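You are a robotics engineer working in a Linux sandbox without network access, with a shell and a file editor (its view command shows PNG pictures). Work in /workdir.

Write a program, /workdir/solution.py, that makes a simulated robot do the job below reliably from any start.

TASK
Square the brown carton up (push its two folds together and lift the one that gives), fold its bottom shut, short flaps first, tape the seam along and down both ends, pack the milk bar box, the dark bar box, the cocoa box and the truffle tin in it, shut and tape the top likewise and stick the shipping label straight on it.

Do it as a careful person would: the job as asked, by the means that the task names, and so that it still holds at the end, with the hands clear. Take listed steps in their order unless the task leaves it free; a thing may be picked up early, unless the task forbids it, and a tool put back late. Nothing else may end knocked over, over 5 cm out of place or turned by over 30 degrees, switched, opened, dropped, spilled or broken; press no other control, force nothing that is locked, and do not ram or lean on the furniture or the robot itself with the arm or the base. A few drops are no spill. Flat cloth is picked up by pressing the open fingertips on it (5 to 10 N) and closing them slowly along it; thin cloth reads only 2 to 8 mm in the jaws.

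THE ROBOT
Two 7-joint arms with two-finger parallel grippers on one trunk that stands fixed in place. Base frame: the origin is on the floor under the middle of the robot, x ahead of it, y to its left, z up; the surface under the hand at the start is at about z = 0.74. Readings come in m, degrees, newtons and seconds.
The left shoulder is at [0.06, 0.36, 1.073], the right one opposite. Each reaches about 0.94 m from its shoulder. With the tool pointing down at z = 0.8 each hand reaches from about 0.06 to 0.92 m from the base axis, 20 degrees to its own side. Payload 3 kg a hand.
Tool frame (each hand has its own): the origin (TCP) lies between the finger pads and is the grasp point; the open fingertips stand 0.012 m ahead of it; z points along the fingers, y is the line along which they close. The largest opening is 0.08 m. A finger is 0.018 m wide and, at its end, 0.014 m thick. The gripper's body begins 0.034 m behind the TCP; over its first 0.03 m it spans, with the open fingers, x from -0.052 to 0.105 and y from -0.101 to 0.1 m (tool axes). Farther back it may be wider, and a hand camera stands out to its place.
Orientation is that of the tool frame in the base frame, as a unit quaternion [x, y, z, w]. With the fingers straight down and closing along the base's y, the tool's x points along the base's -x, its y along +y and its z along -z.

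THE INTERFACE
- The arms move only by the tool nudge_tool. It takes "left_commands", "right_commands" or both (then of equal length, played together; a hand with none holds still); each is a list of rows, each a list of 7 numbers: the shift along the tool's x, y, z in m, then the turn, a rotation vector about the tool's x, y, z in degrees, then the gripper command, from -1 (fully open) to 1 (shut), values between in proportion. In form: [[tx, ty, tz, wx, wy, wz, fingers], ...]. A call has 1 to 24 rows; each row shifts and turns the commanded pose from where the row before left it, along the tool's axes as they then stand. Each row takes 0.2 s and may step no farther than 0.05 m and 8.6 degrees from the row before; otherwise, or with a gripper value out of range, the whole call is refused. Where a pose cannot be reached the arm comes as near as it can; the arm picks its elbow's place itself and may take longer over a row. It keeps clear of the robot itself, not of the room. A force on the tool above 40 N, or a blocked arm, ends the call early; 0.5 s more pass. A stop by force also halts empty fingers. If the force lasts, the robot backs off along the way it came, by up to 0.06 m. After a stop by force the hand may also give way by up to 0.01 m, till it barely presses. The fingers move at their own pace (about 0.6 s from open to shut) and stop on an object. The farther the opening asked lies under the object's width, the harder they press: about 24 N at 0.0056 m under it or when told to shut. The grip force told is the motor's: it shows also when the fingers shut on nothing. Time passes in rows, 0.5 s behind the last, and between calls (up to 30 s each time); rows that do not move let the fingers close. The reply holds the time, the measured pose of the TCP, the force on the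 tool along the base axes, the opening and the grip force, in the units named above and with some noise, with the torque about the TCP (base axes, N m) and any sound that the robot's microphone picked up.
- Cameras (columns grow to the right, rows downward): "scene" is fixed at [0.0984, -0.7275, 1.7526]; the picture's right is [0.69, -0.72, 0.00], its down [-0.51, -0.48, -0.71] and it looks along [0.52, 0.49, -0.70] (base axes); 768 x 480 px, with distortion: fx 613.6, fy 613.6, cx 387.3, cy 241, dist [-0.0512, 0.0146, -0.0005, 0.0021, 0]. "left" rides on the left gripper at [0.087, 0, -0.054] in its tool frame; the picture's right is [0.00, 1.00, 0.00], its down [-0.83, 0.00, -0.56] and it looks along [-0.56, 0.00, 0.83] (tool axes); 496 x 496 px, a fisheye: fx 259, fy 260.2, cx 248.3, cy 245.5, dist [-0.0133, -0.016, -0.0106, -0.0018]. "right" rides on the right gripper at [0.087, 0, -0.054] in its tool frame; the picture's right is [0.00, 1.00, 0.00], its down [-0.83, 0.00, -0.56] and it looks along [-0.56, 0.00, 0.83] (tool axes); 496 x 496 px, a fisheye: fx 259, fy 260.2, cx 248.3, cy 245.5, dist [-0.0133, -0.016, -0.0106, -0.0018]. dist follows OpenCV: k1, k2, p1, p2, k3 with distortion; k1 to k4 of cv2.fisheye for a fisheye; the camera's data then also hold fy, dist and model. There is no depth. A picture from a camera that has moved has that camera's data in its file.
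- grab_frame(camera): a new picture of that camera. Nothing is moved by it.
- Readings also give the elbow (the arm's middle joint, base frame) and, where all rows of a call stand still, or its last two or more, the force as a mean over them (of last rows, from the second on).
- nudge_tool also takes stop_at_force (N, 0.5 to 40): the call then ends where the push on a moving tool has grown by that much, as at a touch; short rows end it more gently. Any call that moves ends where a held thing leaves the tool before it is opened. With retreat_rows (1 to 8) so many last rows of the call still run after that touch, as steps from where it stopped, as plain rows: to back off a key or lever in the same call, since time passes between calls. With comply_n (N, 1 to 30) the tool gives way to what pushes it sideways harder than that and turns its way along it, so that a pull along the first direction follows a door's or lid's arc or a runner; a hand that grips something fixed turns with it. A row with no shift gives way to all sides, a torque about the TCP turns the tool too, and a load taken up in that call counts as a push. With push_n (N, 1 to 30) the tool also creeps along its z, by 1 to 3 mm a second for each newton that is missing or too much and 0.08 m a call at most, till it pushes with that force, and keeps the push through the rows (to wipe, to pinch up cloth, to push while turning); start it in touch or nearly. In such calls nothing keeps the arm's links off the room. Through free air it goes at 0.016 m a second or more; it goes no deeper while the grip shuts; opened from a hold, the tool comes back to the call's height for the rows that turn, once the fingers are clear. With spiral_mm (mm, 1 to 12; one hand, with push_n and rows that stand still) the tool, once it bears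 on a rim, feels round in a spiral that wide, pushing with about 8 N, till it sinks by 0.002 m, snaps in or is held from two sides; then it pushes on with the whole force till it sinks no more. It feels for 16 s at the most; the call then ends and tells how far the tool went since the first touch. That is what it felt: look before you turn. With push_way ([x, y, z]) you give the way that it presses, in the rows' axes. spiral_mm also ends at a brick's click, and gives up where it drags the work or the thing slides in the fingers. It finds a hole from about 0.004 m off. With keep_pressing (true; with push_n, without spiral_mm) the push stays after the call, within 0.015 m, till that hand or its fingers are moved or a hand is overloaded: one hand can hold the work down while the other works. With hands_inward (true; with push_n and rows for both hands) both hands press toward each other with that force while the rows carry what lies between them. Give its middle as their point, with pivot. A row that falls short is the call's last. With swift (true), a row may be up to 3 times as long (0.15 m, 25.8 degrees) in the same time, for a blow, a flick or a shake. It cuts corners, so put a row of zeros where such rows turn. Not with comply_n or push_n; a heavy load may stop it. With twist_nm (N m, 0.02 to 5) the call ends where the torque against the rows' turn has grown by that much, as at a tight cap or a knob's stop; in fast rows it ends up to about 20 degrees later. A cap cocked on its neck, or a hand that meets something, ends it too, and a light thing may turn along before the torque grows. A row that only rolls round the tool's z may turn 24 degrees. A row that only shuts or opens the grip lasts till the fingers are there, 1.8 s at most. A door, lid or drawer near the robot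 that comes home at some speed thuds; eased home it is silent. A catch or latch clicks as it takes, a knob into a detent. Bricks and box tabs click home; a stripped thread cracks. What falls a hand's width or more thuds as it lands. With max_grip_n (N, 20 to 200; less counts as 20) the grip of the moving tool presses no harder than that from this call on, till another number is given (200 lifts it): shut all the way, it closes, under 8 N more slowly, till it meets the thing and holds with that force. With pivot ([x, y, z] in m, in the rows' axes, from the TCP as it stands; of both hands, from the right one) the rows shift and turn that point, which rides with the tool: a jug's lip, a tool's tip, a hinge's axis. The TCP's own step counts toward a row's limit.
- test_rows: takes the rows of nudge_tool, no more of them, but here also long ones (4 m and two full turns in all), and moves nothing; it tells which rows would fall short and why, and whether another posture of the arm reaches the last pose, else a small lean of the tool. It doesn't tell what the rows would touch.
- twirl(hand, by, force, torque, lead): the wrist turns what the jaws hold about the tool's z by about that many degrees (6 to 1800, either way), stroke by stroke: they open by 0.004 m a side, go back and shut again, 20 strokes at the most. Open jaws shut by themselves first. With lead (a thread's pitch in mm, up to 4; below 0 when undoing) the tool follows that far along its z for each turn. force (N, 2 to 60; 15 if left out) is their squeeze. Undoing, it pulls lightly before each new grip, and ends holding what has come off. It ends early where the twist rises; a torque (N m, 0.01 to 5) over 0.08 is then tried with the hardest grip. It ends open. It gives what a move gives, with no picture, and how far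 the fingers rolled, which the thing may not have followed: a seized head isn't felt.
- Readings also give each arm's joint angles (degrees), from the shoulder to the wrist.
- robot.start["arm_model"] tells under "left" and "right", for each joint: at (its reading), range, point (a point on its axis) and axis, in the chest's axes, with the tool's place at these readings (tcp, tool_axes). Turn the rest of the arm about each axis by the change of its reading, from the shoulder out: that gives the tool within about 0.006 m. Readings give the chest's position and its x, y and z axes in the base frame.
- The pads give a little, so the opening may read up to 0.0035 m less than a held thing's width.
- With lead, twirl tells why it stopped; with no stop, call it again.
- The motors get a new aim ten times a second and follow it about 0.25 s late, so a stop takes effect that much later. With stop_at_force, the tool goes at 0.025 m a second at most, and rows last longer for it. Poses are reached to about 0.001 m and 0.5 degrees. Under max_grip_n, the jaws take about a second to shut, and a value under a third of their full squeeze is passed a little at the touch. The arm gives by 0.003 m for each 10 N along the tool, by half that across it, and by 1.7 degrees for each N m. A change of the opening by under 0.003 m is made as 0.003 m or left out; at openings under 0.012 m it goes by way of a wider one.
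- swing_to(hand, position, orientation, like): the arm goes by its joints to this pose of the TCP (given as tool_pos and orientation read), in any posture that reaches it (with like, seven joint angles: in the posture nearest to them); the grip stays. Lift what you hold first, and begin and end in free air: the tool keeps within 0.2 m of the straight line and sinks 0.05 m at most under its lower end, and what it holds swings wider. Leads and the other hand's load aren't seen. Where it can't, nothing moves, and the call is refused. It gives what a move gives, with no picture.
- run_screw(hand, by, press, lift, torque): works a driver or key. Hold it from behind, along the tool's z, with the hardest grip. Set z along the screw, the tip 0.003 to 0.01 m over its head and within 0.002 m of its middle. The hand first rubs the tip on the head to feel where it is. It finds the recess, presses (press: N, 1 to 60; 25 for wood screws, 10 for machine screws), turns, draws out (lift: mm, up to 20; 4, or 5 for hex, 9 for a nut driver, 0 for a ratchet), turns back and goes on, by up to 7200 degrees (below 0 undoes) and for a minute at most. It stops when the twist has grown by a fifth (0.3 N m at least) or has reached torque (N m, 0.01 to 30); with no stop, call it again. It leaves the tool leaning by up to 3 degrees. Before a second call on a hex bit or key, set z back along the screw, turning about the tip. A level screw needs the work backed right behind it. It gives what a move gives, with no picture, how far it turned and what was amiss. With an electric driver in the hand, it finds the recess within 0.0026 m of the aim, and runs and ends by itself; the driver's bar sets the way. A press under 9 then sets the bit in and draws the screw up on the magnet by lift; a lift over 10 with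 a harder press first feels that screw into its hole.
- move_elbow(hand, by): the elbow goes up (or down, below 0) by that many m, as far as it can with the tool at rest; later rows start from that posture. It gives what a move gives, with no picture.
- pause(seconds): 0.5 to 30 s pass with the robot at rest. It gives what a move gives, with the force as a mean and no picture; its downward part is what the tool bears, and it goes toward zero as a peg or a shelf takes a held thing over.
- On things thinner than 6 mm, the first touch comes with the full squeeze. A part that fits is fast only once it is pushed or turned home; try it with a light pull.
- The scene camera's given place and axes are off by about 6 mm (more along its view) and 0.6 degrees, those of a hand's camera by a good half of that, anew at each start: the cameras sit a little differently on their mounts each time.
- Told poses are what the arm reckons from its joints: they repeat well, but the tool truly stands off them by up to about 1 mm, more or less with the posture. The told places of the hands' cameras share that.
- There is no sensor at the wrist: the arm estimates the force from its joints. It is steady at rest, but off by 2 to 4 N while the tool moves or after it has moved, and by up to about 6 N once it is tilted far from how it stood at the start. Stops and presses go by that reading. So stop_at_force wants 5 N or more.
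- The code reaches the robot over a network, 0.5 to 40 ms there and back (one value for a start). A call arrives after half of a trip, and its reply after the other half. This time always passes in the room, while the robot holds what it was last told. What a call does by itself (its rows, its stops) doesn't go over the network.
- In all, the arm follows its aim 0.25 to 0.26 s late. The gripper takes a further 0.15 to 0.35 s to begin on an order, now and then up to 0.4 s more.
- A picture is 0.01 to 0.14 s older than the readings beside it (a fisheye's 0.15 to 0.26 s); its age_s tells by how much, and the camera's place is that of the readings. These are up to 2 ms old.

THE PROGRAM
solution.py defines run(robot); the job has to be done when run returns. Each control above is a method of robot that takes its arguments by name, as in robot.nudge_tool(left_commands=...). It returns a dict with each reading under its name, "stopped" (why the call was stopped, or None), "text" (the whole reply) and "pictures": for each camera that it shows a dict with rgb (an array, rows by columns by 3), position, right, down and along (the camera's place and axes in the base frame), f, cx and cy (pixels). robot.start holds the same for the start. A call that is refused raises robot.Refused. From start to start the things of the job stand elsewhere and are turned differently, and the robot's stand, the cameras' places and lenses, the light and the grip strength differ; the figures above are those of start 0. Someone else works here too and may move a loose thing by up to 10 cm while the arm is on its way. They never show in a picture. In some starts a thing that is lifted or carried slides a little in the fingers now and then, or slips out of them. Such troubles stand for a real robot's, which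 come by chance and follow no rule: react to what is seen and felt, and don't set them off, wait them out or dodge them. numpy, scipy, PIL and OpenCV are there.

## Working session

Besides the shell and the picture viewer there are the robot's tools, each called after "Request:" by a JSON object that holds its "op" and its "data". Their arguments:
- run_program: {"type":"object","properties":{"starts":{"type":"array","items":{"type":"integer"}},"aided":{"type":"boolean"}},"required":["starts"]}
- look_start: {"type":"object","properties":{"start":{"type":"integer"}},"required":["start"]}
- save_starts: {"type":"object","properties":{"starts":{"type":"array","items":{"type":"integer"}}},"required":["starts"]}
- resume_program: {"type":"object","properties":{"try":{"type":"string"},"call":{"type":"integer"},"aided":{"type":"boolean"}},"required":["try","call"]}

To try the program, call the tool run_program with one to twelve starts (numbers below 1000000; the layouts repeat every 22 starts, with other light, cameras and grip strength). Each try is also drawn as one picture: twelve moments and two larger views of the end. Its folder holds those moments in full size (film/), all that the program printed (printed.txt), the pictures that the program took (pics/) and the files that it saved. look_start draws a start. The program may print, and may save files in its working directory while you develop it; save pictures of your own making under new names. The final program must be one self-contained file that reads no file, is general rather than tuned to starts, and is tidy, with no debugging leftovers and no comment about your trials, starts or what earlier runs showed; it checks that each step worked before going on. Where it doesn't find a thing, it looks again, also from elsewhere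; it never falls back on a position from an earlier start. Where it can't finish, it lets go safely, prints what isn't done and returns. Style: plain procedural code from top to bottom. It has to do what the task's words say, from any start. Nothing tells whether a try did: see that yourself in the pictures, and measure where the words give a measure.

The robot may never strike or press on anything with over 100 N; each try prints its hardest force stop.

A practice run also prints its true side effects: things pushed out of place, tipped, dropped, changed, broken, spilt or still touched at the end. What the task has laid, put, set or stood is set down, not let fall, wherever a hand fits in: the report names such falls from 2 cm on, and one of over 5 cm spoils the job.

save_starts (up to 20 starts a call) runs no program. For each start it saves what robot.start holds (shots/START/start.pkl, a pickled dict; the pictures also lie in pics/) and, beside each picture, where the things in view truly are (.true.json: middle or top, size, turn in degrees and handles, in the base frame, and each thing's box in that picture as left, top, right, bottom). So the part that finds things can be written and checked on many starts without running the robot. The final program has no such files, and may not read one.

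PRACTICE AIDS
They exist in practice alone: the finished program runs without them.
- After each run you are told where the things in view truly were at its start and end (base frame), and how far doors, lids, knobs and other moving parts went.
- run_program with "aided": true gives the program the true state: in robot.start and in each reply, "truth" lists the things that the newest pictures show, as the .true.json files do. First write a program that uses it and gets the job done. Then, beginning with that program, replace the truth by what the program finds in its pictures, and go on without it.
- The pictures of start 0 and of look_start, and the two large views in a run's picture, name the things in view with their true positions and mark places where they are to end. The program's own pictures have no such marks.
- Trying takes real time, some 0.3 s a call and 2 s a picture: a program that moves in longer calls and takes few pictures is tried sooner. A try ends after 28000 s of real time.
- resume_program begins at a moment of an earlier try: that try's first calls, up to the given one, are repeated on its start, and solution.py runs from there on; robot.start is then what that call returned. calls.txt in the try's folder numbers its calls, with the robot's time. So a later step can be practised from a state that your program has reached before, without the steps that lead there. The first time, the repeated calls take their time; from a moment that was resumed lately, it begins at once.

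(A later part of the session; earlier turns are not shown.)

```bash
cd /workdir; cat src/vision.py
```

```text
# ---------------------------------------------------------------- pictures

# A colour's hue and its spread in degrees, its least saturation, and a mix of red, green and blue that shows its edges.
TINTS = {'board': (60, 28, 0.2, (1, 0, -1)), 'orange': (55, 22, 0.55, (1, 0, -1)), 'green': (116, 25, 0.45, (0, 1, -1)),
         'blue': (-95, 35, 0.25, (-0.5, -0.5, 1)), 'red': (0, 24, 0.45, (1, -0.5, -0.5))}


def grid(*ranges):
    return np.stack(np.meshgrid(*ranges, indexing='ij'), -1).reshape(-1, len(ranges))


def placed(frame, points):
    return points @ frame[1].T + frame[0]


def brick(low, high):
    return grid(*zip(low, high))


def drum(x, y, radius, low, high):
    return np.array([(x + radius * cos(a), y + radius * sin(a), z) for a in range(0, 360, 18) for z in (low, high)])


def eye(view):
    """The camera's true pose: the told one, corrected for how it sits on its mount."""
    return on(view['pose'], S['mounts'][view['hand']])


def project(view, points):
    p, R = eye(view)
    d = (points - p) @ R
    radius = np.hypot(d[..., 0], d[..., 1]) + 1e-9
    angle = np.minimum(np.arctan2(radius, d[..., 2]), 1.3)
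    scale = angle * np.polyval([*view['dist'][::-1], 1], angle ** 2) / radius
    return d[..., :2] * scale[..., None] * view['focus'] + view['centre']


def sample(image, pixels):
    return map_coordinates(image, [pixels[..., 1], pixels[..., 0]], order=1)


def rim(view, solid):
    """The corners, in order, that make up a convex solid's outline."""
    p = eye(view)[0]
    along = unit(solid.mean(0) - p)
    d = (solid - p) @ axes(along, np.cross(along, vec(0.3, 0.5, 0.81)))
    return cv2.convexHull((1000 * d[:, :2] / np.maximum(d[:, 2:], 0.005)).astype(np.float32), returnPoints=False)[:, 0]


def paint(view, solids):
    image = np.zeros(view['rgb'].shape[:2], np.uint8)
    for solid in solids:
        loop = solid[rim(view, solid)]
        loop = loop[:, None] + (np.roll(loop, -1, 0) - loop)[:, None] * np.linspace(0, 0.8, 5)[:, None]
        cv2.fillPoly(image, [np.round(project(view, loop.reshape(-1, 3)) * 16).astype(np.int32)], 1, shift=4)
    return image.astype(np.float32)


def make_view(hand, shot, tool, opening):
    """A picture with its colours set against the table's grey and the hand's own parts masked."""
    rgb = shot['rgb'].astype(np.float32)
    view = {'hand': hand, 'rgb': rgb, 'focus': vec(shot['f'], shot['fy']), 'centre': vec(shot['cx'], shot['cy']), 'dist': shot['dist'],
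            'pose': (vec(*shot['position']), np.column_stack([shot['right'], shot['down'], shot['along']])), 'tool': tool, 'tints': {}}
    own = [brick((-0.02, -0.101, -0.06), (0.02, 0.101, -0.033))]
    for side in (1, -1):
        inner = side * (opening / 2 - 0.001)
        own += [np.vstack([brick((-0.01, inner, -0.008), (0.01, inner + side * 0.016, 0.013)),
                           brick((-0.011, inner + side * 0.008, -0.034), (0.011, inner + side * 0.028, -0.02))])]
    rows, columns = np.indices(rgb.shape[:2])
    lit = np.hypot(columns - shot['cx'], rows - shot['cy']) < 1.03 * shot['f']
    hidden = cv2.dilate(paint(view, [placed(tool, solid) for solid in own]), np.ones((5, 5)))
    view['free'] = (lit & (hidden == 0) & (np.cumsum(hidden, 0) < 60)).astype(np.float32)
    pixels = project(view, grid(span(0.6, 0.95, 0.01), span(-0.8, 0.25, 0.01), [TABLE]))
    table = np.column_stack([sample(rgb[..., i], pixels) for i in range(3)])[sample(view['free'], pixels) > 0.9] + 1
    chroma = -np.diff(np.log(table))
    if hand not in S['greys']:
        cast = np.zeros(2)
        for limit in (0.3, 0.12, 0.06):
            off = np.linalg.norm(chroma - cast, axis=1)
            plain = off <= max(limit, np.quantile(off, 0.1))
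            cast = np.median(chroma[plain], 0)
        S['greys'][hand] = cast, np.median(table[plain, 1])
    cast, level = S['greys'][hand]
    level = np.median(np.r_[table[np.linalg.norm(chroma - cast, axis=1) < 0.06, 1], np.full(100, level)])
    view['rgb'] = rgb / (level * np.exp(vec(cast[0], 0, -cast[1]))).astype(np.float32)
    return view


def picture(hand):
    call('pause', seconds=0.5)
    shot = call('grab_frame', camera=hand)['pictures'][hand]
    keep_shot(hand, shot)  # DEV
    return make_view(hand, shot, S['at'][hand], float(reading(hand, 'finger_gap')))


def tinted(view, tint):
    """Where a view has this colour, and a signal whose steepest fall marks the colour's edge."""
    if tint not in view['tints']:
        rgb = cv2.GaussianBlur(view['rgb'], (0, 0), 0.8)
        if tint == 'white':
            signal = cv2.morphologyEx(rgb.min(2), cv2.MORPH_CLOSE, np.ones((7, 7)))
            mask = signal > 1.3
        else:
            hue, spread, least, mix = TINTS[tint]
            a, b = np.moveaxis(-np.diff(np.log(rgb + 0.05)), 2, 0)
            mask = (np.hypot(a, b) > least) & (a * cos(hue) + b * sin(hue) > np.hypot(a, b) * cos(spread))
            signal = rgb @ np.float32(mix)
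        view['tints'][tint] = mask * view['free'], signal
    return view['tints'][tint]


# ---------------------------------------------------------------- fitting shapes to pictures

def match_edges(view, tint, solids, reach):
    """Points on the solids' common outline, each with its normal and the colour's edge that lies on it, if any."""
    ends, shares, first = [], [], 0
    corners = np.vstack(solids)
    pixels = project(view, corners)
    zoom = max(1, 0.35 / np.linalg.norm(corners.mean(0) - view['pose'][0]))
    for solid in solids:
        loop = first + rim(view, solid)
        for i, j in zip(loop, np.roll(loop, -1)):
            count = int(np.linalg.norm(pixels[i] - pixels[j]) / (4 * zoom) + 0.6)
            ends += [(i, j)] * count
            shares += [(k + 0.5) / count for k in range(count)]
        first += len(solid)
    mix = np.zeros((len(ends), len(corners)))
    ends, shares = np.array(ends, int).reshape(-1, 2), np.array(shares)
    mix[np.arange(len(ends))[:, None], ends] = np.column_stack([1 - shares, shares])
    at = project(view, mix @ corners)
    along = unit(project(view, mix @ corners + 0.01 * (corners[ends[:, 1]] - corners[ends[:, 0]])) - at + 1e-9)
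    normal = zoom * np.column_stack([along[:, 1], -along[:, 0]])
    shown = (sample(paint(view, solids), at + 2.5 * normal) < 0.3) & (
        sample(view['free'], at[:, None] + vec(-3, 3)[:, None] * normal[:, None]).min(1) > 0.9)
    mix, at, normal = mix[shown], at[shown], normal[shown]
    steps = np.arange(-reach - 4, reach + 4.1, 0.5)
    mask, signal = (sample(image, at[:, None] + steps[:, None] * normal[:, None]) for image in tinted(view, tint))
    fall = np.maximum(signal[:, :-4] - signal[:, 4:], 0)
    merit = fall[:, 6:-6] * (mask[:, 4:-12] + mask[:, 7:-9] > 0.8) * (mask[:, 16:] < 0.5) / (1 + (steps[8:-8] / reach) ** 2)
    window = merit.argmax(1)[:, None] + 6 + np.arange(-3, 4)
    weights = np.take_along_axis(fall, window, 1) ** 2 + 1e-9
    offset = (weights * steps[window + 2]).sum(1) / weights.sum(1)
    found = merit.max(1, initial=0) > 0.025
    return mix[found], normal[found] / zoom ** 2, (at + offset[:, None] * normal)[found], len(at)


def edge_misses(views, solids, matches):
    """How many pixels the outline lies off its edges, but for what a blurred lens adds all round."""
    corners = np.vstack(solids)
    misses = np.concatenate([((project(view, mix @ corners) - target) * normal).sum(1)
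                             for view, (mix, normal, target, _) in zip(views, matches)])
    return misses - 0.7 * np.clip(misses, -2, 2).sum() / max(len(misses), 1)


def fit(views, tint, shape, start, slack, reaches=(10, 5, 3)):
    """Adjust a shape's parameters until its outline lies on the colour's edges; also returns the share that does."""
    x = start
    for reach in reaches:
        matches = [match_edges(view, tint, shape(x), reach) for view in views]
        x = least_squares(lambda x: np.r_[edge_misses(views, shape(x), matches), (x - start) / slack], x, x_scale=slack,
                          f_scale=reach / 4, loss='soft_l1' if reach > 3 else 'cauchy', xtol=1e-5, ftol=1e-4).x
    return x, (np.abs(edge_misses(views, shape(x), matches)) < 1.5).sum() / max(12, sum(match[3] for match in matches))


def share(views, tint, points):
    """The share of the points, in their last axis, that show the colour."""
    seen = coloured = 0
    for view in views:
        pixels = project(view, points)
        seen = seen + sample(view['free'], pixels).sum(-1)
        coloured = coloured + sample(tinted(view, tint)[0], pixels).sum(-1)
    return coloured / np.maximum(seen, 0.3 * points.shape[-2])


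def filled(views, tint, solid):
    """How much of a solid shows the colour, in the view that has most of it."""
    return max(sample(tinted(view, tint)[0], project(view, 0.7 * solid + 0.3 * solid.mean(0))).mean() for view in views)


def search(views, tint, solids, places):
    """Of the places (x, y, yaw), those where the solids best fill, and do not exceed, a patch of the colour."""
    def scores(points, places):
        turn = np.exp(1j * np.radians(places[:, 2:])) * (points[:, 0] + 1j * points[:, 1])
        world = np.stack([turn.real + places[:, :1], turn.imag + places[:, 1:2], np.broadcast_to(points[:, 2], turn.shape)], -1)
        return share(views, tint, world)

    dice, corners = np.random.default_rng(0), np.vstack(solids)
    inner = np.array([dice.dirichlet(np.full(len(solid), 1.5 / len(solid))) @ solid for solid in solids * 60][:60])
    ways = np.array([vec(cos(a), sin(a), 0) for a in range(0, 3600, 137)])
    loop = corners[cv2.convexHull(np.float32(1000 * corners[:, :2]), returnPoints=False)[:, 0]]
    loop = np.vstack([loop + (np.roll(loop, 1, 0) - loop) * k for k in (0, 0.25, 0.5, 0.75)])
    outward = unit((loop - corners.mean(0)) * vec(1, 1, 0))
    outer = (loop + 0.022 * outward)[(ways @ outward.T).argmax(1)]
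    for count in (8, 60):
        places = places[np.argsort(0.6 * scores(outer[:count], places) - scores(inner[:count], places))[:1500]]
    ranked, best = places, []
    while len(ranked) and len(best) < 4:
        best.append(ranked[0])
        ranked = ranked[(np.abs(ranked - ranked[0]) > (0.025, 0.025, 25)).any(1)]
    return best


def locate(views, tint, shape, guess, places, rest=(), slack=()):
    """Fit a shape at its guessed place, else wherever its colour shows among the places.

    Its parameters are its place and then the rest, each of which may be off by about its slack.
    Returns them, or None if it is not seen, and the share of its outline that is."""
    slack = np.r_[0.02, 0.02, 12, slack]
    best = (None, 0) if guess is None else fit(views, tint, shape, np.r_[guess, rest], slack)
    if best[1] < 0.75:
        for place in search(views, tint, shape(np.r_[0, 0, 0, rest]), places):
            best = max(best, fit(views, tint, shape, np.r_[place, rest], slack, (10, 8, 5, 3)), key=lambda result: result[1])
            if best[1] > 0.75:
                break
    S['support'] = best[1]  # DEV
    return best if best[1] > 0.45 else (None, 0)


# ---------------------------------------------------------------- what the things look like

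SIDES = (-X, X, Y, -Y)


def flap_solid(side, a, angle, end=1):
    """A flap of the carton, opened to the angle a, on the wall at that side and on its upper (1) or lower (-1) end."""
    cross = vec(cos(a), sin(a), 0)
    if side[0]:
        out = side[0] * vec(sin(a), -cos(a), 0)
        root, half = side * 0.11 + 0.0018 * out + end * 0.047 * Z, 0.0735 * cross
    else:
        out = side
        root, half = side[1] * 0.075 * cross + 0.0018 * out + end * 0.051 * Z, 0.109 * X
    along, normal = end * cos(angle) * Z - sin(angle) * out, cos(angle) * out + end * sin(angle) * Z
    return root + brick((-1, 0, -0.0018), (1, 0.075, 0.0018)) @ np.array([half, along, normal])


def carton_solids(frame, a, upper, lower):
    """The walls as one solid, and the flaps at both ends."""
    cross, out = vec(cos(a), sin(a), 0), vec(sin(a), -cos(a), 0)
    walls = [u * 0.11 * X + v * 0.075 * cross + w * Z + 0.0036 * skin
             for u, v, w in grid((1, -1), (1, -1), (0.0515, -0.0515)) for skin in (v * Y, u * out)]
    flaps = [flap_solid(side, a, angle, end) for end, angles in ((1, upper), (-1, lower)) for side, angle in zip(SIDES, angles)]
    return [placed(frame, solid) for solid in [np.array(walls)] + flaps]


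def lying_shape(x):
    return carton_solids(lying_frame(x[:3], x[3]), x[3], np.zeros(4), np.zeros(4))


def good_shape(name):
    half = half_size(name)
    solid = drum(0, 0, half[0], 0.008, half[2] - 0.001) if 'tin' in name else brick(-half, half)
    return lambda x: [placed(upright(x, TABLE + half[2]), solid)]


def gun_handle():
    return np.vstack([brick((-0.153, -0.024, -0.014), (-0.025, -0.008, 0.014)), brick((-0.15, -0.027, -0.014), (-0.028, -0.005, 0.014)),
                      brick((-0.15, -0.024, -0.017), (-0.028, -0.008, 0.017))])


def gun_shape(face):
    """Its red parts: the handle, and as much of the roll's hub as shows with this face up."""
    handle, hub = gun_handle(), drum(0.038, 0.01, 0.0345, 0.024 * face, 0.026 * face)
    solids = (handle, hub) if face > 0 else (np.minimum(handle, (-0.036, 1, 1)), np.maximum(hub[hub[:, 1] > 0.02], (-1, 0.022, -1)))
    return lambda x: [placed(gun_frame(x, face), solid) for solid in solids]


def label_shape(height):
    return lambda x: [placed(upright(x, height), brick((-0.057, -0.038, 0), (0.057, 0.038, 0.0002)))]


def box_shape(floored):
    return lambda x: carton_solids(upright(x, TABLE + centre_height(floored)), x[3], x[4:], np.full(4, 90 * floored))


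# ---------------------------------------------------------------- finding the things

def find_pads(views):
    """The middles of the two black finger pads, which stay dark whatever lies behind them in the views."""
    brightest = cv2.GaussianBlur(np.max([view['rgb'].mean(2) for view in views], 0), (0, 0), 1)
    _, _, sizes, middles = cv2.connectedComponentsWithStats((brightest < 0.75).astype(np.uint8))
    middles = middles[(sizes[:, 4] > 1000) & (sizes[:, 4] < 2100)]
    pads = placed(views[0]['tool'], np.array([(0, 0.0442, 0.003), (0, -0.0442, 0.003)]))
    return [(pad, middle) for pad in pads for middle in middles if np.linalg.norm(project(views[0], pad) - middle) < 30]


def calibrate(views, things):
    """Find how a camera sits on its mount, from its finger pads and from things (tint, shape, place) seen in its views."""
    def misses(x):
        S['mounts'][views[0]['hand']] = x[:3], Rotation.from_rotvec(x[3:6]).as_matrix()
        errors = [0.5 * (x - start) / slack] + [0.5 * (project(views[0], pad) - middle) for pad, middle in pads] * 50
        for (_, shape, _), place, matched in zip(things, x[6:].reshape(-1, 3), matches):
            errors.append(edge_misses(views, shape(place), matched))
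        return np.concatenate(errors)

    pads, things = find_pads(views), [thing for thing in things if thing[2] is not None]
    x = start = np.concatenate([np.zeros(6)] + [place for _, _, place in things])
    slack = np.r_[0.0025, 0.0025, 0.003, 0.006, 0.006, 0.006, np.tile((0.02, 0.02, 12), len(things))]
    for reach in (5, 3):
        matches = [[match_edges(view, tint, shape(place), reach) for view in views]
                   for (tint, shape, _), place in zip(things, x[6:].reshape(-1, 3))]
        x = least_squares(misses, x, x_scale=slack, loss='soft_l1', f_scale=0.7, ftol=1e-4).x
        misses(x)
    log('mount', views[0]['hand'], (x[:6] * [1e3, 1e3, 1e3, 57.3, 57.3, 57.3]).round(1), len(pads), len(things))  # DEV


def find_edges(views):
    """The table's near edge (x) and its left one (y): where other greys than its own begin."""
    def edge(steps, points):
        other = seen = 0
        for view in views:
            pixels = project(view, points)
            rgb, free = np.stack([sample(view['rgb'][..., i], pixels) for i in range(3)]), sample(view['free'], pixels)
            other = other + (free * (np.abs(rgb.mean(0) - 1.05) > 0.35) * (np.ptp(rgb, axis=0) < 0.25)).sum(1)
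            seen = seen + free.sum(1)
        return steps[np.cumprod(other < 0.65 * seen)[1:].sum()]

    xs, ys = span(0.66, 0.45, 0.004), span(0.15, 0.55, 0.004)
    return (edge(xs, grid(xs, span(-0.1, 0.25, 0.01), [TABLE]).reshape(len(xs), -1, 3)),
            edge(ys, grid(span(0.6, 0.98, 0.01), ys, [TABLE]).reshape(-1, len(ys), 3).swapaxes(0, 1)))


def places_in(xs, ys, yaws):
    return grid(span(*xs, 0.015), span(*ys, 0.015), yaws)


def find_lying(views, place, a):
    """The place of the carton that lies on a wall, and the angle to which it is opened."""
    x = locate(views, 'board', lying_shape, place, places_in((0.55, 0.92), (-0.42, 0.1), span(-60, 68, 8)), a, 6)[0]
    return None if x is None else (x[:3], x[3])


def likely_flaps(views, shape, x):
    """The flaps' angles that best explain the carton's colour in the views."""
    x, angles = x.copy(), span(-90, 90, 8)
    for i in range(4, 8):
        scores = -4 * np.abs(angles - x[i])
        trials = [shape(np.r_[x[:i], angle, x[i + 1:]]) for angle in angles]
        for view in views:
            gain = (2 * tinted(view, 'board')[0] - view['free']) * (1 - paint(view, trials[0][:i - 3] + trials[0][i - 2:]))
            scores = scores + [(gain * paint(view, [solids[i - 3]])).sum() for solids in trials]
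        if abs(angles[scores.argmax()] - x[i]) > 10:
            x[i] = angles[scores.argmax()]
    return x[4:]


def find_box(views, box):
    """The standing carton's place, skew and flaps, from what they are expected to be."""
    shape, slack = box_shape(box['floored']), vec(3, 6, 6, 6, 6)
    places = places_in((0.52, 0.88), (-0.4, 0.02), box['place'][2] + span(-60, 60, 10))
    x = np.r_[box['place'], box['a'], box['flaps']]
    for _ in range(2):
        found = locate(views, 'board', shape, x[:3], places, x[3:], slack)[0]
        x = x if found is None else found
        flaps = likely_flaps(views, shape, x)
        if (flaps == x[4:]).all():
            break
        x[4:] = flaps
    return None if found is None else dict(box, place=x[:3], a=x[3], flaps=x[4:])


def find_good(views, name, guess=None):
    yaws = [0] if 'tin' in name else range(0, 180, 15)
    return locate(views, GOOD_TINTS[name], good_shape(name), guess, places_in((0.52, 1.0), (-0.25, 0.48), yaws))[0]


def find_gun(views, guess=None):
    """The gun's place, and its face: 1 where it lies on its side plate, -1 where that is on top."""
    def handle(x):
        return [placed(upright(x, TABLE + 0.025), gun_handle() + vec(0.089, 0.016, 0))]

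    def guesses():
        yield from [guess] if guess else []
        for middle in search(views, 'red', handle(np.zeros(3)), places_in((0.52, 1.04), (-0.95, 0.05), range(0, 180, 10))):
            middle = fit(views, 'red', handle, middle, slack)[0]
            for face, turn in grid((1, -1), (0, 180)):
                yaw = (middle[2] + turn + 180) % 360 - 180
                yield vec(*middle[:2], yaw) + rot(Z, yaw) @ vec(0.092, 0.016 * face, 0), face

    slack, best = vec(0.02, 0.02, 12), (0.62, None)
    for place, face in guesses():
        place, support = fit(views, 'red', gun_shape(face), place, slack, (10, 8, 5, 3))
        support *= min(0.8, *[filled(views, 'red', solid) for solid in gun_shape(face)(place)]) / 0.8
        best = max(best, (support, (place, face)), key=lambda result: result[0])
        S['support'] = best[0]  # DEV
        if support > 0.8:
            break
    return best[1]


def find_label(views, guess=None):
    return locate(views, 'white', label_shape(TABLE + 0.075), guess, places_in((0.74, 1.0), (-0.15, 0.35), range(-60, 61, 10)))[0]


def find_stuck_label(views, guess):
    places = places_in(guess[0] + vec(-0.09, 0.09), guess[1] + vec(-0.09, 0.09), range(-90, 90, 10))
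    return locate(views, 'white', label_shape(TABLE + 0.105), guess, places)[0]


def share_inside(view, name):
    """The share of the carton's inside that shows a good's colour."""
    points = grid(span(-0.1, 0.1, 0.005), span(-0.065, 0.065, 0.005), [0.0])
    return share([view], GOOD_TINTS[name], placed(box_frame(), points))


def bare_stretches(view):
    """The stretches of the seam and the near wall whose colour is no deeper than that of the board beside them."""
    def depth(across):
        pixels = project(view, placed(box_frame(), spots[:, None] + across[:, None] * Y))
        red, blue = (sample(view['rgb'][..., i], pixels).mean(1) + 0.05 for i in (0, 2))
        return np.log(red / blue)

    spots = np.array([(SEAM * (5.5 - i) / 12, 0, 0.0528) for i in range(12)] + [(-0.114, 0, 0.042 - 0.018 * i) for i in range(3)])
    return set(3 + np.flatnonzero(depth(span(-0.014, 0.014, 0.004)) - depth(span(0.036, 0.06, 0.004)) < 0.28))
```

```bash
cd /workdir; sed -n 1,400p src/job.py
```

```text
# ---------------------------------------------------------------- the carton
# Its frame lies amid the walls: x along the long walls away from the robot, y to the left, z toward
# the flaps that are worked on. A flap's angle is 0 when it goes on straight from its wall, 90 when shut.

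FLAT_SPOT = vec(0.65, -0.21)
LYING_PLACE = vec(0.68, -0.22, 30)
STANDING_PLACE = vec(0.67, -0.215, -45)
SHUT_PLACE = vec(0.685, -0.2, -18)
TURNED_PLACE = vec(0.65, -0.19, -5)
PACK_PLACE = vec(0.64, -0.163, -35)
CLEAR_HEIGHT = 0.1


def centre_height(floored):
    return 0.0522 if floored else 0.126


def box_frame(place=None, raised=0.0):
    box = S['box']
    return upright(box['place'] if place is None else place, TABLE + centre_height(box['floored']) + raised)


def lying_frame(place, a):
    R = rot(Z, place[2]) @ np.column_stack([-Y, Z, -X])
    return vec(place[0], place[1], TABLE) + R @ vec(0.075 * cos(a), 0.0036 + 0.075 * sin(a), 0), R


def hinge(side):
    """The middle of the hinge of the flap on the wall whose outward normal is side."""
    return side * 0.112 + Z * 0.047 if side[0] else side * 0.0767 + Z * 0.051


def rise(*hands):
    """Take the hands up above the carton, and nearer to the trunk where the arm would be stretched."""
    tops = {hand: at_height(S['aim'][hand], max(TABLE + S['ceiling'] + 0.03, S['aim'][hand][0][2])) for hand in hands}
    for hand in hands:
        for _ in range(6):
            if solve(hand, tops[hand], reading(hand, 'joint angles'), 0) is None:
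                tops[hand] = shifted(tops[hand], -0.015 * X)
    go(**{hand: [top] for hand, top in tops.items()})


def stand_by(hand):
    """Take a hand out of the other's way."""
    rise(hand)
    travel(hand, (vec(0.5, 0.4 if hand == 'left' else -0.5, 1.08), axes(-Z, Y)))


def holds(hand, width):
    return abs(reading(hand, 'finger_gap') - width) < 0.004


def release(hand):
    set_jaws(**{hand: min(0.08, reading(hand, 'finger_gap') + 0.016)})
    del S['loads'][hand]
    go_one(hand, backed(S['aim'][hand], 0.01), shifted(backed(S['aim'][hand], 0.01), 0.09 * Z))


def set_down(hand, pose):
    """Lower what a hand holds onto the table at this pose and let go of it."""
    go_one(hand, shifted(pose, 0.03 * Z), step=0.03)
    go_one(hand, shifted(pose, -0.001 * Z), touch=8)
    release(hand)


def above(pose):
    return at_height(pose, max(TABLE + S['ceiling'] + 0.06, pose[0][2]))


def watch(what, target, find):
    """Both hands withdraw and look at the target from their own sides; if find sees nothing, from elsewhere."""
    rise(*HANDS)
    S['jaws'].update(left=0.08, right=0.08)
    apart = [max(0, 0.2 - side * (S['aim'][hand][0][1] - target[1])) * side * Y for hand, side in zip(HANDS, (1, -1))]
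    go_both([shifted(S['aim'][hand], by) for hand, by in zip(HANDS, apart)])
    for bearing, tilt in ((45, 42), (70, 40), (40, 52)):
        for hand, side in zip(HANDS, (1, -1)):
            travel(hand, camera_pose(target, -side * bearing, tilt, 0.45))
        found = find([picture(hand) for hand in HANDS])
        if found is not None:
            return found
    raise Trouble('%s is not to be seen' % what)


def peer(hand, what, spots, find):
    """One hand looks down on one spot of the table after another, until find sees the thing."""
    rise(hand)
    for spot in spots:
        bearing, tilt = (0, 22) if spot[0] < 0.83 else (180, 0)
        travel(hand, camera_pose(vec(*spot, TABLE), bearing, tilt, 0.4))
        found = find([picture(hand)])
        if found is not None:
            return found
    raise Trouble('%s is not to be seen' % what)


def near(seen, place, distance, degrees):
    return seen is not None and np.linalg.norm(seen[:2] - place[:2]) < distance and abs(seen[2] - place[2]) < degrees


def look_at_carton(**expected):
    """Find the carton anew: on its side, as long as it has not been seen standing, else on its end."""
    def find(views):
        lying = S['lying'] and find_lying(views, *S['lying'])
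        box = S['box'] if lying else find_box(views, S['box'])
        return box and (lying, box)

    S['box'].update(expected)
    middle = vec(0.69, -0.25) if S['lying'] else S['box']['place'][:2]
    S['lying'], S['box'] = watch('the carton', vec(*middle, TABLE + min(S['ceiling'] / 2, 0.126 - 0.06 * S['box']['floored'])), find)


def approach(pair, opening):
    """Both hands go above their poses."""
    top = TABLE + S['ceiling'] + 0.04
    S['jaws'].update(left=opening, right=opening)
    for hand, pose in reversed(list(zip(HANDS, pair))):
        travel(hand, at_height(pose, max(top, pose[0][2])))


# ---------------------------------------------------------------- squaring the carton up

def slide_flat(start, goal):
    """Drag the flat carton under the right hand's fingertips; it turns only as long as it slides, so to and fro."""
    def press(place, height):
        return on(upright(place), (vec(0, -0.075, 0.012 + height), axes(-Z, -X)))

    stand_by('left')
    travel('right', press(start, 0.12))
    go_one('right', press(start, 0.03))
    if not go_one('right', press(start, 0.004), touch=6):
        height = S['at']['right'][0][2] - TABLE - 0.012 - 0.003
        shares = span(0, 1, 4 / max(abs(goal[2] - start[2]), 1))[1:-1]
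        way = [start + (goal - start) * k + 0.012 * (-1) ** i * X for i, k in enumerate(shares)]
        go_one('right', *[press(place, height) for place in [start, *way, goal]], step=0.01, turn=2)
        log('drag', dev('right'), '%.4f' % height)  # DEV
        S['lying'] = goal, S['lying'][1]


def fold_poses(place, a, rock=0.0, apart=0.0, below=0.012, raised=0.0):
    """Fingers against the two folds of the lying carton, opened to the angle a and rocked on its corner."""
    board = 0.0036
    corner = vec(-0.11, board * max(cos(rock), cos(a - rock) if rock > 17 else 0))
    left = corner + 0.22 * vec(cos(rock), sin(rock))
    right = corner + 0.15 * vec(-cos(a - rock), sin(a - rock))
    out = board * max(sin(a - rock), sin(rock)) + apart + 0.009
    frame = upright(place, TABLE + raised)
    return [on(frame, (vec(0, left[0] + out, left[1] - board + 0.013), axes(-Z, X))),
            on(frame, (vec(0, right[0] - out, max(0.001, right[1] - below) + 0.012), axes(-Z, -X)))]


def open_flat(flat):
    """Push the two folds together, lift the one that gives and open the carton past square."""
    def popping(a):
        left, right = fold_poses(flat, a, apart=-np.interp(a, [8, 26], [0.0165, 0.002]), below=0.007)
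        return shifted(left, -0.0007 * Z), right

    def low(apart):
        left, right = fold_poses(flat, 0, apart=apart)
        return shifted(left, -0.0007 * Z), shifted(right, 0.001 * Z)

    approach(fold_poses(flat, 0, apart=0.012, raised=0.1), 0.08)
    go_both(fold_poses(flat, 0, apart=0.012, raised=0.035))
    seen = find_lying([picture(hand) for hand in HANDS], *S['lying'])
    expect(seen and near(seen[0], flat, 0.01, 3), 'the flat carton is not where it was')
    go_both(fold_poses(flat, 0, apart=0.012, raised=0.01), step=0.01)
    S['ceiling'] = 0.27
    try:
        go_both(low(0.012), low(0), step=0.003)
        go_both(popping(2), step=0.002)
        go_both(*[popping(a) for a in span(2, 26, 1.1)])
        go_both(*[fold_poses(flat, a, max(0, a - 47), -0.001) for a in span(26, 96, 3)])
        go_both(*[fold_poses(flat + (LYING_PLACE - flat) * np.clip((90 - a) / 36, 0, 1), a, max(0, a - 49), -0.001, raised=0.003)
                  for a in span(96, 45, 2)])
    except Trouble:
        go_both([shifted(S['aim'][hand], side * 0.05 * Y) for hand, side in zip(HANDS, (1, -1))], step=0.01)
        raise
    go_both(fold_poses(LYING_PLACE, 40, apart=0.015, raised=0.003))
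    S['ceiling'], S['lying'] = 0.14, (LYING_PLACE, 41)


def flap_pinch(side, a, along, lean=0, bend=0):
    """Jaws on the rim of the left (side 1) or right (-1) long flap, bent outward by bend."""
    B = rot(X, -side * bend)
    root = vec(side * 0.075 * cos(a) + along, side * 0.075 * sin(a), 0.051)
    return root + B @ vec(0, side * 0.0018, 0.063), B @ rot(Y, lean) @ axes(-Z, Y)


def check_pinch(*hands):
    for hand in hands:
        expect(0.0012 < reading(hand, 'finger_gap') < 0.007, 'the %s jaws do not hold the flap' % hand)


def stand_up(place, a):
    """Take the lying carton by its upper bottom flap and stand it on its top flaps."""
    start, end = lying_frame(place, a), upright(STANDING_PLACE, TABLE + 0.126)
    pinch = flap_pinch(1, a, -0.075 * cos(a))
    entry = on(start, (pinch[0], rot(X, -12) @ pinch[1]))
    stand_by('left')
    S['jaws']['right'] = 0.05
    travel('right', shifted(backed(entry, 0.07), 0.2 * Z), like=(-37, 27, 18, 151, 129, 82, -93))
    go_one('right', backed(entry, 0.06), entry, step=0.02)
    set_jaws(right=0)
    check_pinch('right')
    S['ceiling'] = 0.26
    way = []
    for k in span(0, 1, 0.067)[1:]:
        R = rot(Z, (STANDING_PLACE[2] + 90 - place[2]) * k) @ rot(start[1][:, 0], -90 * k) @ start[1]
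        height = 0.127 * sin(90 * k) + (0.075 * sin(a) + 0.004) * cos(90 * k) + 0.012
        way.append(on(at_height((start[0] + (end[0] - start[0]) * k, R), TABLE + height), pinch))
    go_one('right', *way)
    check_pinch('right')
    go_one('right', on(end, pinch), step=0.003)
    set_jaws(right=0.03)
    S['box']['a'] = a + 9


def erect():
    """Bring the flat carton to where both hands reach its folds, open it and stand it up."""
    for _ in range(8):
        if not S['lying']:
            return
        place, a = S['lying']
        S['ceiling'] = max(0.08, 0.04 + 0.15 * sin(a))
        goal = vec(*FLAT_SPOT, np.clip(place[2], 5, 12))
        if a > 25:
            stand_up(place, a)
        elif near(place, goal, 0.012, 8):
            open_flat(place)
        else:
            slide_flat(place, goal)
        look_at_carton()
    raise Trouble('the carton does not come to stand')


def long_pinches(frame, a, bends=(0, 0)):
    return [on(frame, flap_pinch(side, a, -side * 0.075, -side * 22, bend)) for side, bend in zip((1, -1), bends)]


def pinch_long_flaps():
    pair = long_pinches(box_frame(), S['box']['a'], -S['box']['flaps'][2:])
    approach([backed(pose, 0.05) for pose in pair], 0.04)
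    go_both([backed(pose, 0.05) for pose in pair])
    go_both(pair, step=0.02)
    set_jaws(left=0, right=0)
    check_pinch(*HANDS)


def slide_by_flaps(place, a, bends=(0, 0), raised=0.0):
    start = S['box']['place']
    go_both(*[long_pinches(box_frame(start + (place - start) * k, raised), a, bends) for k in span(0, 1, 0.1)],
            long_pinches(box_frame(place), a, bends))
    S['box']['place'] = place


def splay_long_flaps(bends):
    """Bend the pinched flaps outward, so that they stay out of the way, and let go of them."""
    frame, a = box_frame(), S['box']['a']
    start, rest = -S['box']['flaps'][2:], 0.556 * (bends - 10)
    go_both(*[long_pinches(frame, a, start + (bends - start) * k) for k in span(0, 1, 0.08)])
    go_both(*[long_pinches(frame, a, bends + (rest - bends) * k) for k in span(0, 1, 0.2)])
    S['box']['flaps'][2:] = -rest
    release_flaps()


def release_flaps():
    set_jaws(left=0.04, right=0.04)
    go_both([backed(S['aim'][hand], 0.05) for hand in HANDS])


def set_square():
    """Fold the walls past square, so that they spring back to it, and bring the carton to where it is shut."""
    pinch_long_flaps()
    frame = box_frame(raised=0.004)
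    go_both(*[long_pinches(frame, a) for a in span(S['box']['a'], 135, 3)])
    call('pause', seconds=5)
    go_both(*[long_pinches(frame, a) for a in span(135, 89, 4)])
    S['box']['a'] = 89
    slide_by_flaps(SHUT_PLACE, 89, raised=0.004)
    check_pinch(*HANDS)
    splay_long_flaps(vec(62, 62))
    look_at_carton()
    expect(abs(S['box']['a'] - 90) < 7, 'the carton is not square')


# ---------------------------------------------------------------- folding the flaps

def flap_push(side, angle, lean, radius, out=0.0, face=1):
    """Fingers, leaning outward, against a flap's outer (1) or inner (-1) face, or its rim where that comes first."""
    along, normal = cos(angle) * Z - sin(angle) * side, face * (cos(angle) * side + sin(angle) * Z)
    z, x = -cos(lean) * Z - sin(lean) * side, cos(lean) * side - sin(lean) * Z
    if face * (angle + lean) < 0:
        tip = hinge(side) + 0.075 * along + 0.0018 * normal + face * 0.009 * x + (0.075 - radius) * z
    else:
        tip = hinge(side) + radius * along + normal * (0.0018 + 0.009 * abs(x @ normal))
    return on(box_frame(), (tip - 0.012 * z + face * out * side, axes(z, np.cross(z, x))))


def fold_short_flaps():
    """Both hands crease the short flaps well past shut, so that they stay low."""
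    def pair(angle, out=0.0):
        radius = np.interp(angle, [30, 130], [0.06, 0.044])
        return [flap_push(-X, angle, np.interp(angle, [-20, 20], [10, 22]), radius, out), flap_push(X, angle, 0, radius, out)]

    start = min(S['box']['flaps'][:2].min(), -5)
    approach(pair(start, 0.012), 0.05)
    go_both(pair(start, 0.012), step=0.02)
    go_both(*[pair(angle) for angle in span(start, 135, 5)])
    go_both(*[pair(angle) for angle in span(135, 55, 10)])
    look_at_carton(flaps=np.r_[65, 65, S['box']['flaps'][2:]])
    expect(S['box']['flaps'][:2].min() > 18, 'a short flap stands up')


def fold_long_flaps():
    """The right hand holds the short flaps down while the left folds its long flap; then the right folds its own."""
    def push(side, angle, out=0.0):
        pose = flap_push(side, angle, np.interp(angle, [-10, 70], [10, 30]), np.interp(angle, [45, 120], [0.058, 0.03]), out)
        return shifted(pose, -0.025 * box_frame()[1][:, 0])

    def hold(height):
        return on(box_frame(), (vec(0, -0.05, height + 0.012), axes(-Z, -X)))

    left, right = np.minimum(S['box']['flaps'][2:], -10)
    approach([push(Y, left, 0.015), hold(0.14)], 0.06)
    S['jaws']['right'] = 0.08
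    go_both([push(Y, left, 0.015), hold(0.09)], step=0.02)
    go_one('right', hold(0.044), step=0.01)
    go_one('left', *[push(Y, angle) for angle in span(left, 90, 5)], shifted(push(Y, 90), -0.002 * Z))
    above = at_height(push(-Y, right, 0.025), hold(0.14)[0][2])
    go_one('right', hold(0.14), above, push(-Y, right, 0.025), step=0.03)
    go_one('right', *[push(-Y, angle) for angle in span(right, 90, 5)])
    call('pause', seconds=2)
    go_both(*[(push(Y, angle), push(-Y, angle)) for angle in span(90, 30, 10)], (push(Y, 30, 0.04), push(-Y, 30, 0.04)))
    look_at_carton(flaps=vec(85, 85, 48, 48))
    expect(S['box']['flaps'][2:].min() > 33, 'a long flap stands up')
    S['bare'] = set(range(18))


# ---------------------------------------------------------------- taping
# The gun's frame: x toward its nose, y toward the roll's side, z along the roller's axle.

GUN_GRASP = vec(-0.037, -0.016, 0.002), axes(vec(sin(16), 0, -cos(16)), Y)
GUN_POSTURE = (-10, 32, 9, 93, 85, 61, 46)
RIGHTING_PLACE = vec(0.7, -0.63, 0)
CORNER = 0.012 * math.pi / 2
SEAM = 0.2272
END_STRETCHES = np.array([(0.006, 0.015), (0.026, 0.036), (0.044, 0.049)])


def gun_frame(place, face=1):
    if face > 0:
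        return upright(place, TABLE + 0.029)
    return on(upright(place, TABLE + 0.027), (np.zeros(3), rot(Y, -4) @ rot(X, 180)))


def gun_parking():
    """Where the gun is out of the way of the work: its own place, if that is far enough to the right."""
    home = S['gun_home']
    return home if home[1] < -0.575 else vec(home[0], -0.63, 0)


def gun_grasp(place):
    return on(gun_frame(place), GUN_GRASP)


def look_at_gun():
    spots = [(0.75, -0.6), (0.8, -0.42), (0.75, -0.75), (0.62, -0.5), (0.87, -0.25), (0.87, -0.45), (0.83, -0.62)]
    if S['gun']:
        spots.insert(0, np.clip(S['gun'][0][:2], (0.62, -0.68), (0.8, -0.25)))
    S['gun'] = peer('right', 'the tape gun', spots, lambda views: find_gun(views, S['gun']))


def is_free(pose):
    """Can the right hand get down to this pose, clear of the carton?"""
    points = placed(pose, hand_points(0.05))
    carton = [] if S['lying'] else [(upright(S['box']['place']), vec(0.12, 0.085, centre_height(S['box']['floored']) + 0.06))]
    return (clearance(points, carton + solids_near(None, S['goods'], None)) > 0.005
            and all(posture('right', backed(pose, by), 0.4) is not None for by in (0, 0.12)))


def grip_gun(grasp):
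    """Shut the right jaws on the gun's handle by this grasp; False if it is not where it was, or is not caught."""
    place, face = S['gun']
    pose = on(gun_frame(place, face), grasp)
    S['jaws']['right'] = 0.05
    travel('right', at_height(backed(pose, 0.12), max(S['aim']['right'][0][2], TABLE + 0.15)))
    go_one('right', backed(pose, 0.12), backed(pose, 0.05))
    seen, support = fit([picture('right')], 'red', gun_shape(face), place, vec(0.02, 0.02, 12))
    log('gun hover', ((seen - place) * [1e3, 1e3, 1]).round(1), 'q%.2f' % support)  # DEV
    if support > 0.6 and near(seen, place, 0.008, 4):
        S['gun'], pose = (seen, face), on(gun_frame(seen, face), grasp)
        if go_one('right', backed(pose, 0.04), pose, touch=10):
            set_jaws(right=0)
            log('gun grip', dev('right'))  # DEV
            if holds('right', 0.0215):
                S['loads']['right'] = pose
                return True
            set_jaws(right=0.05)
```

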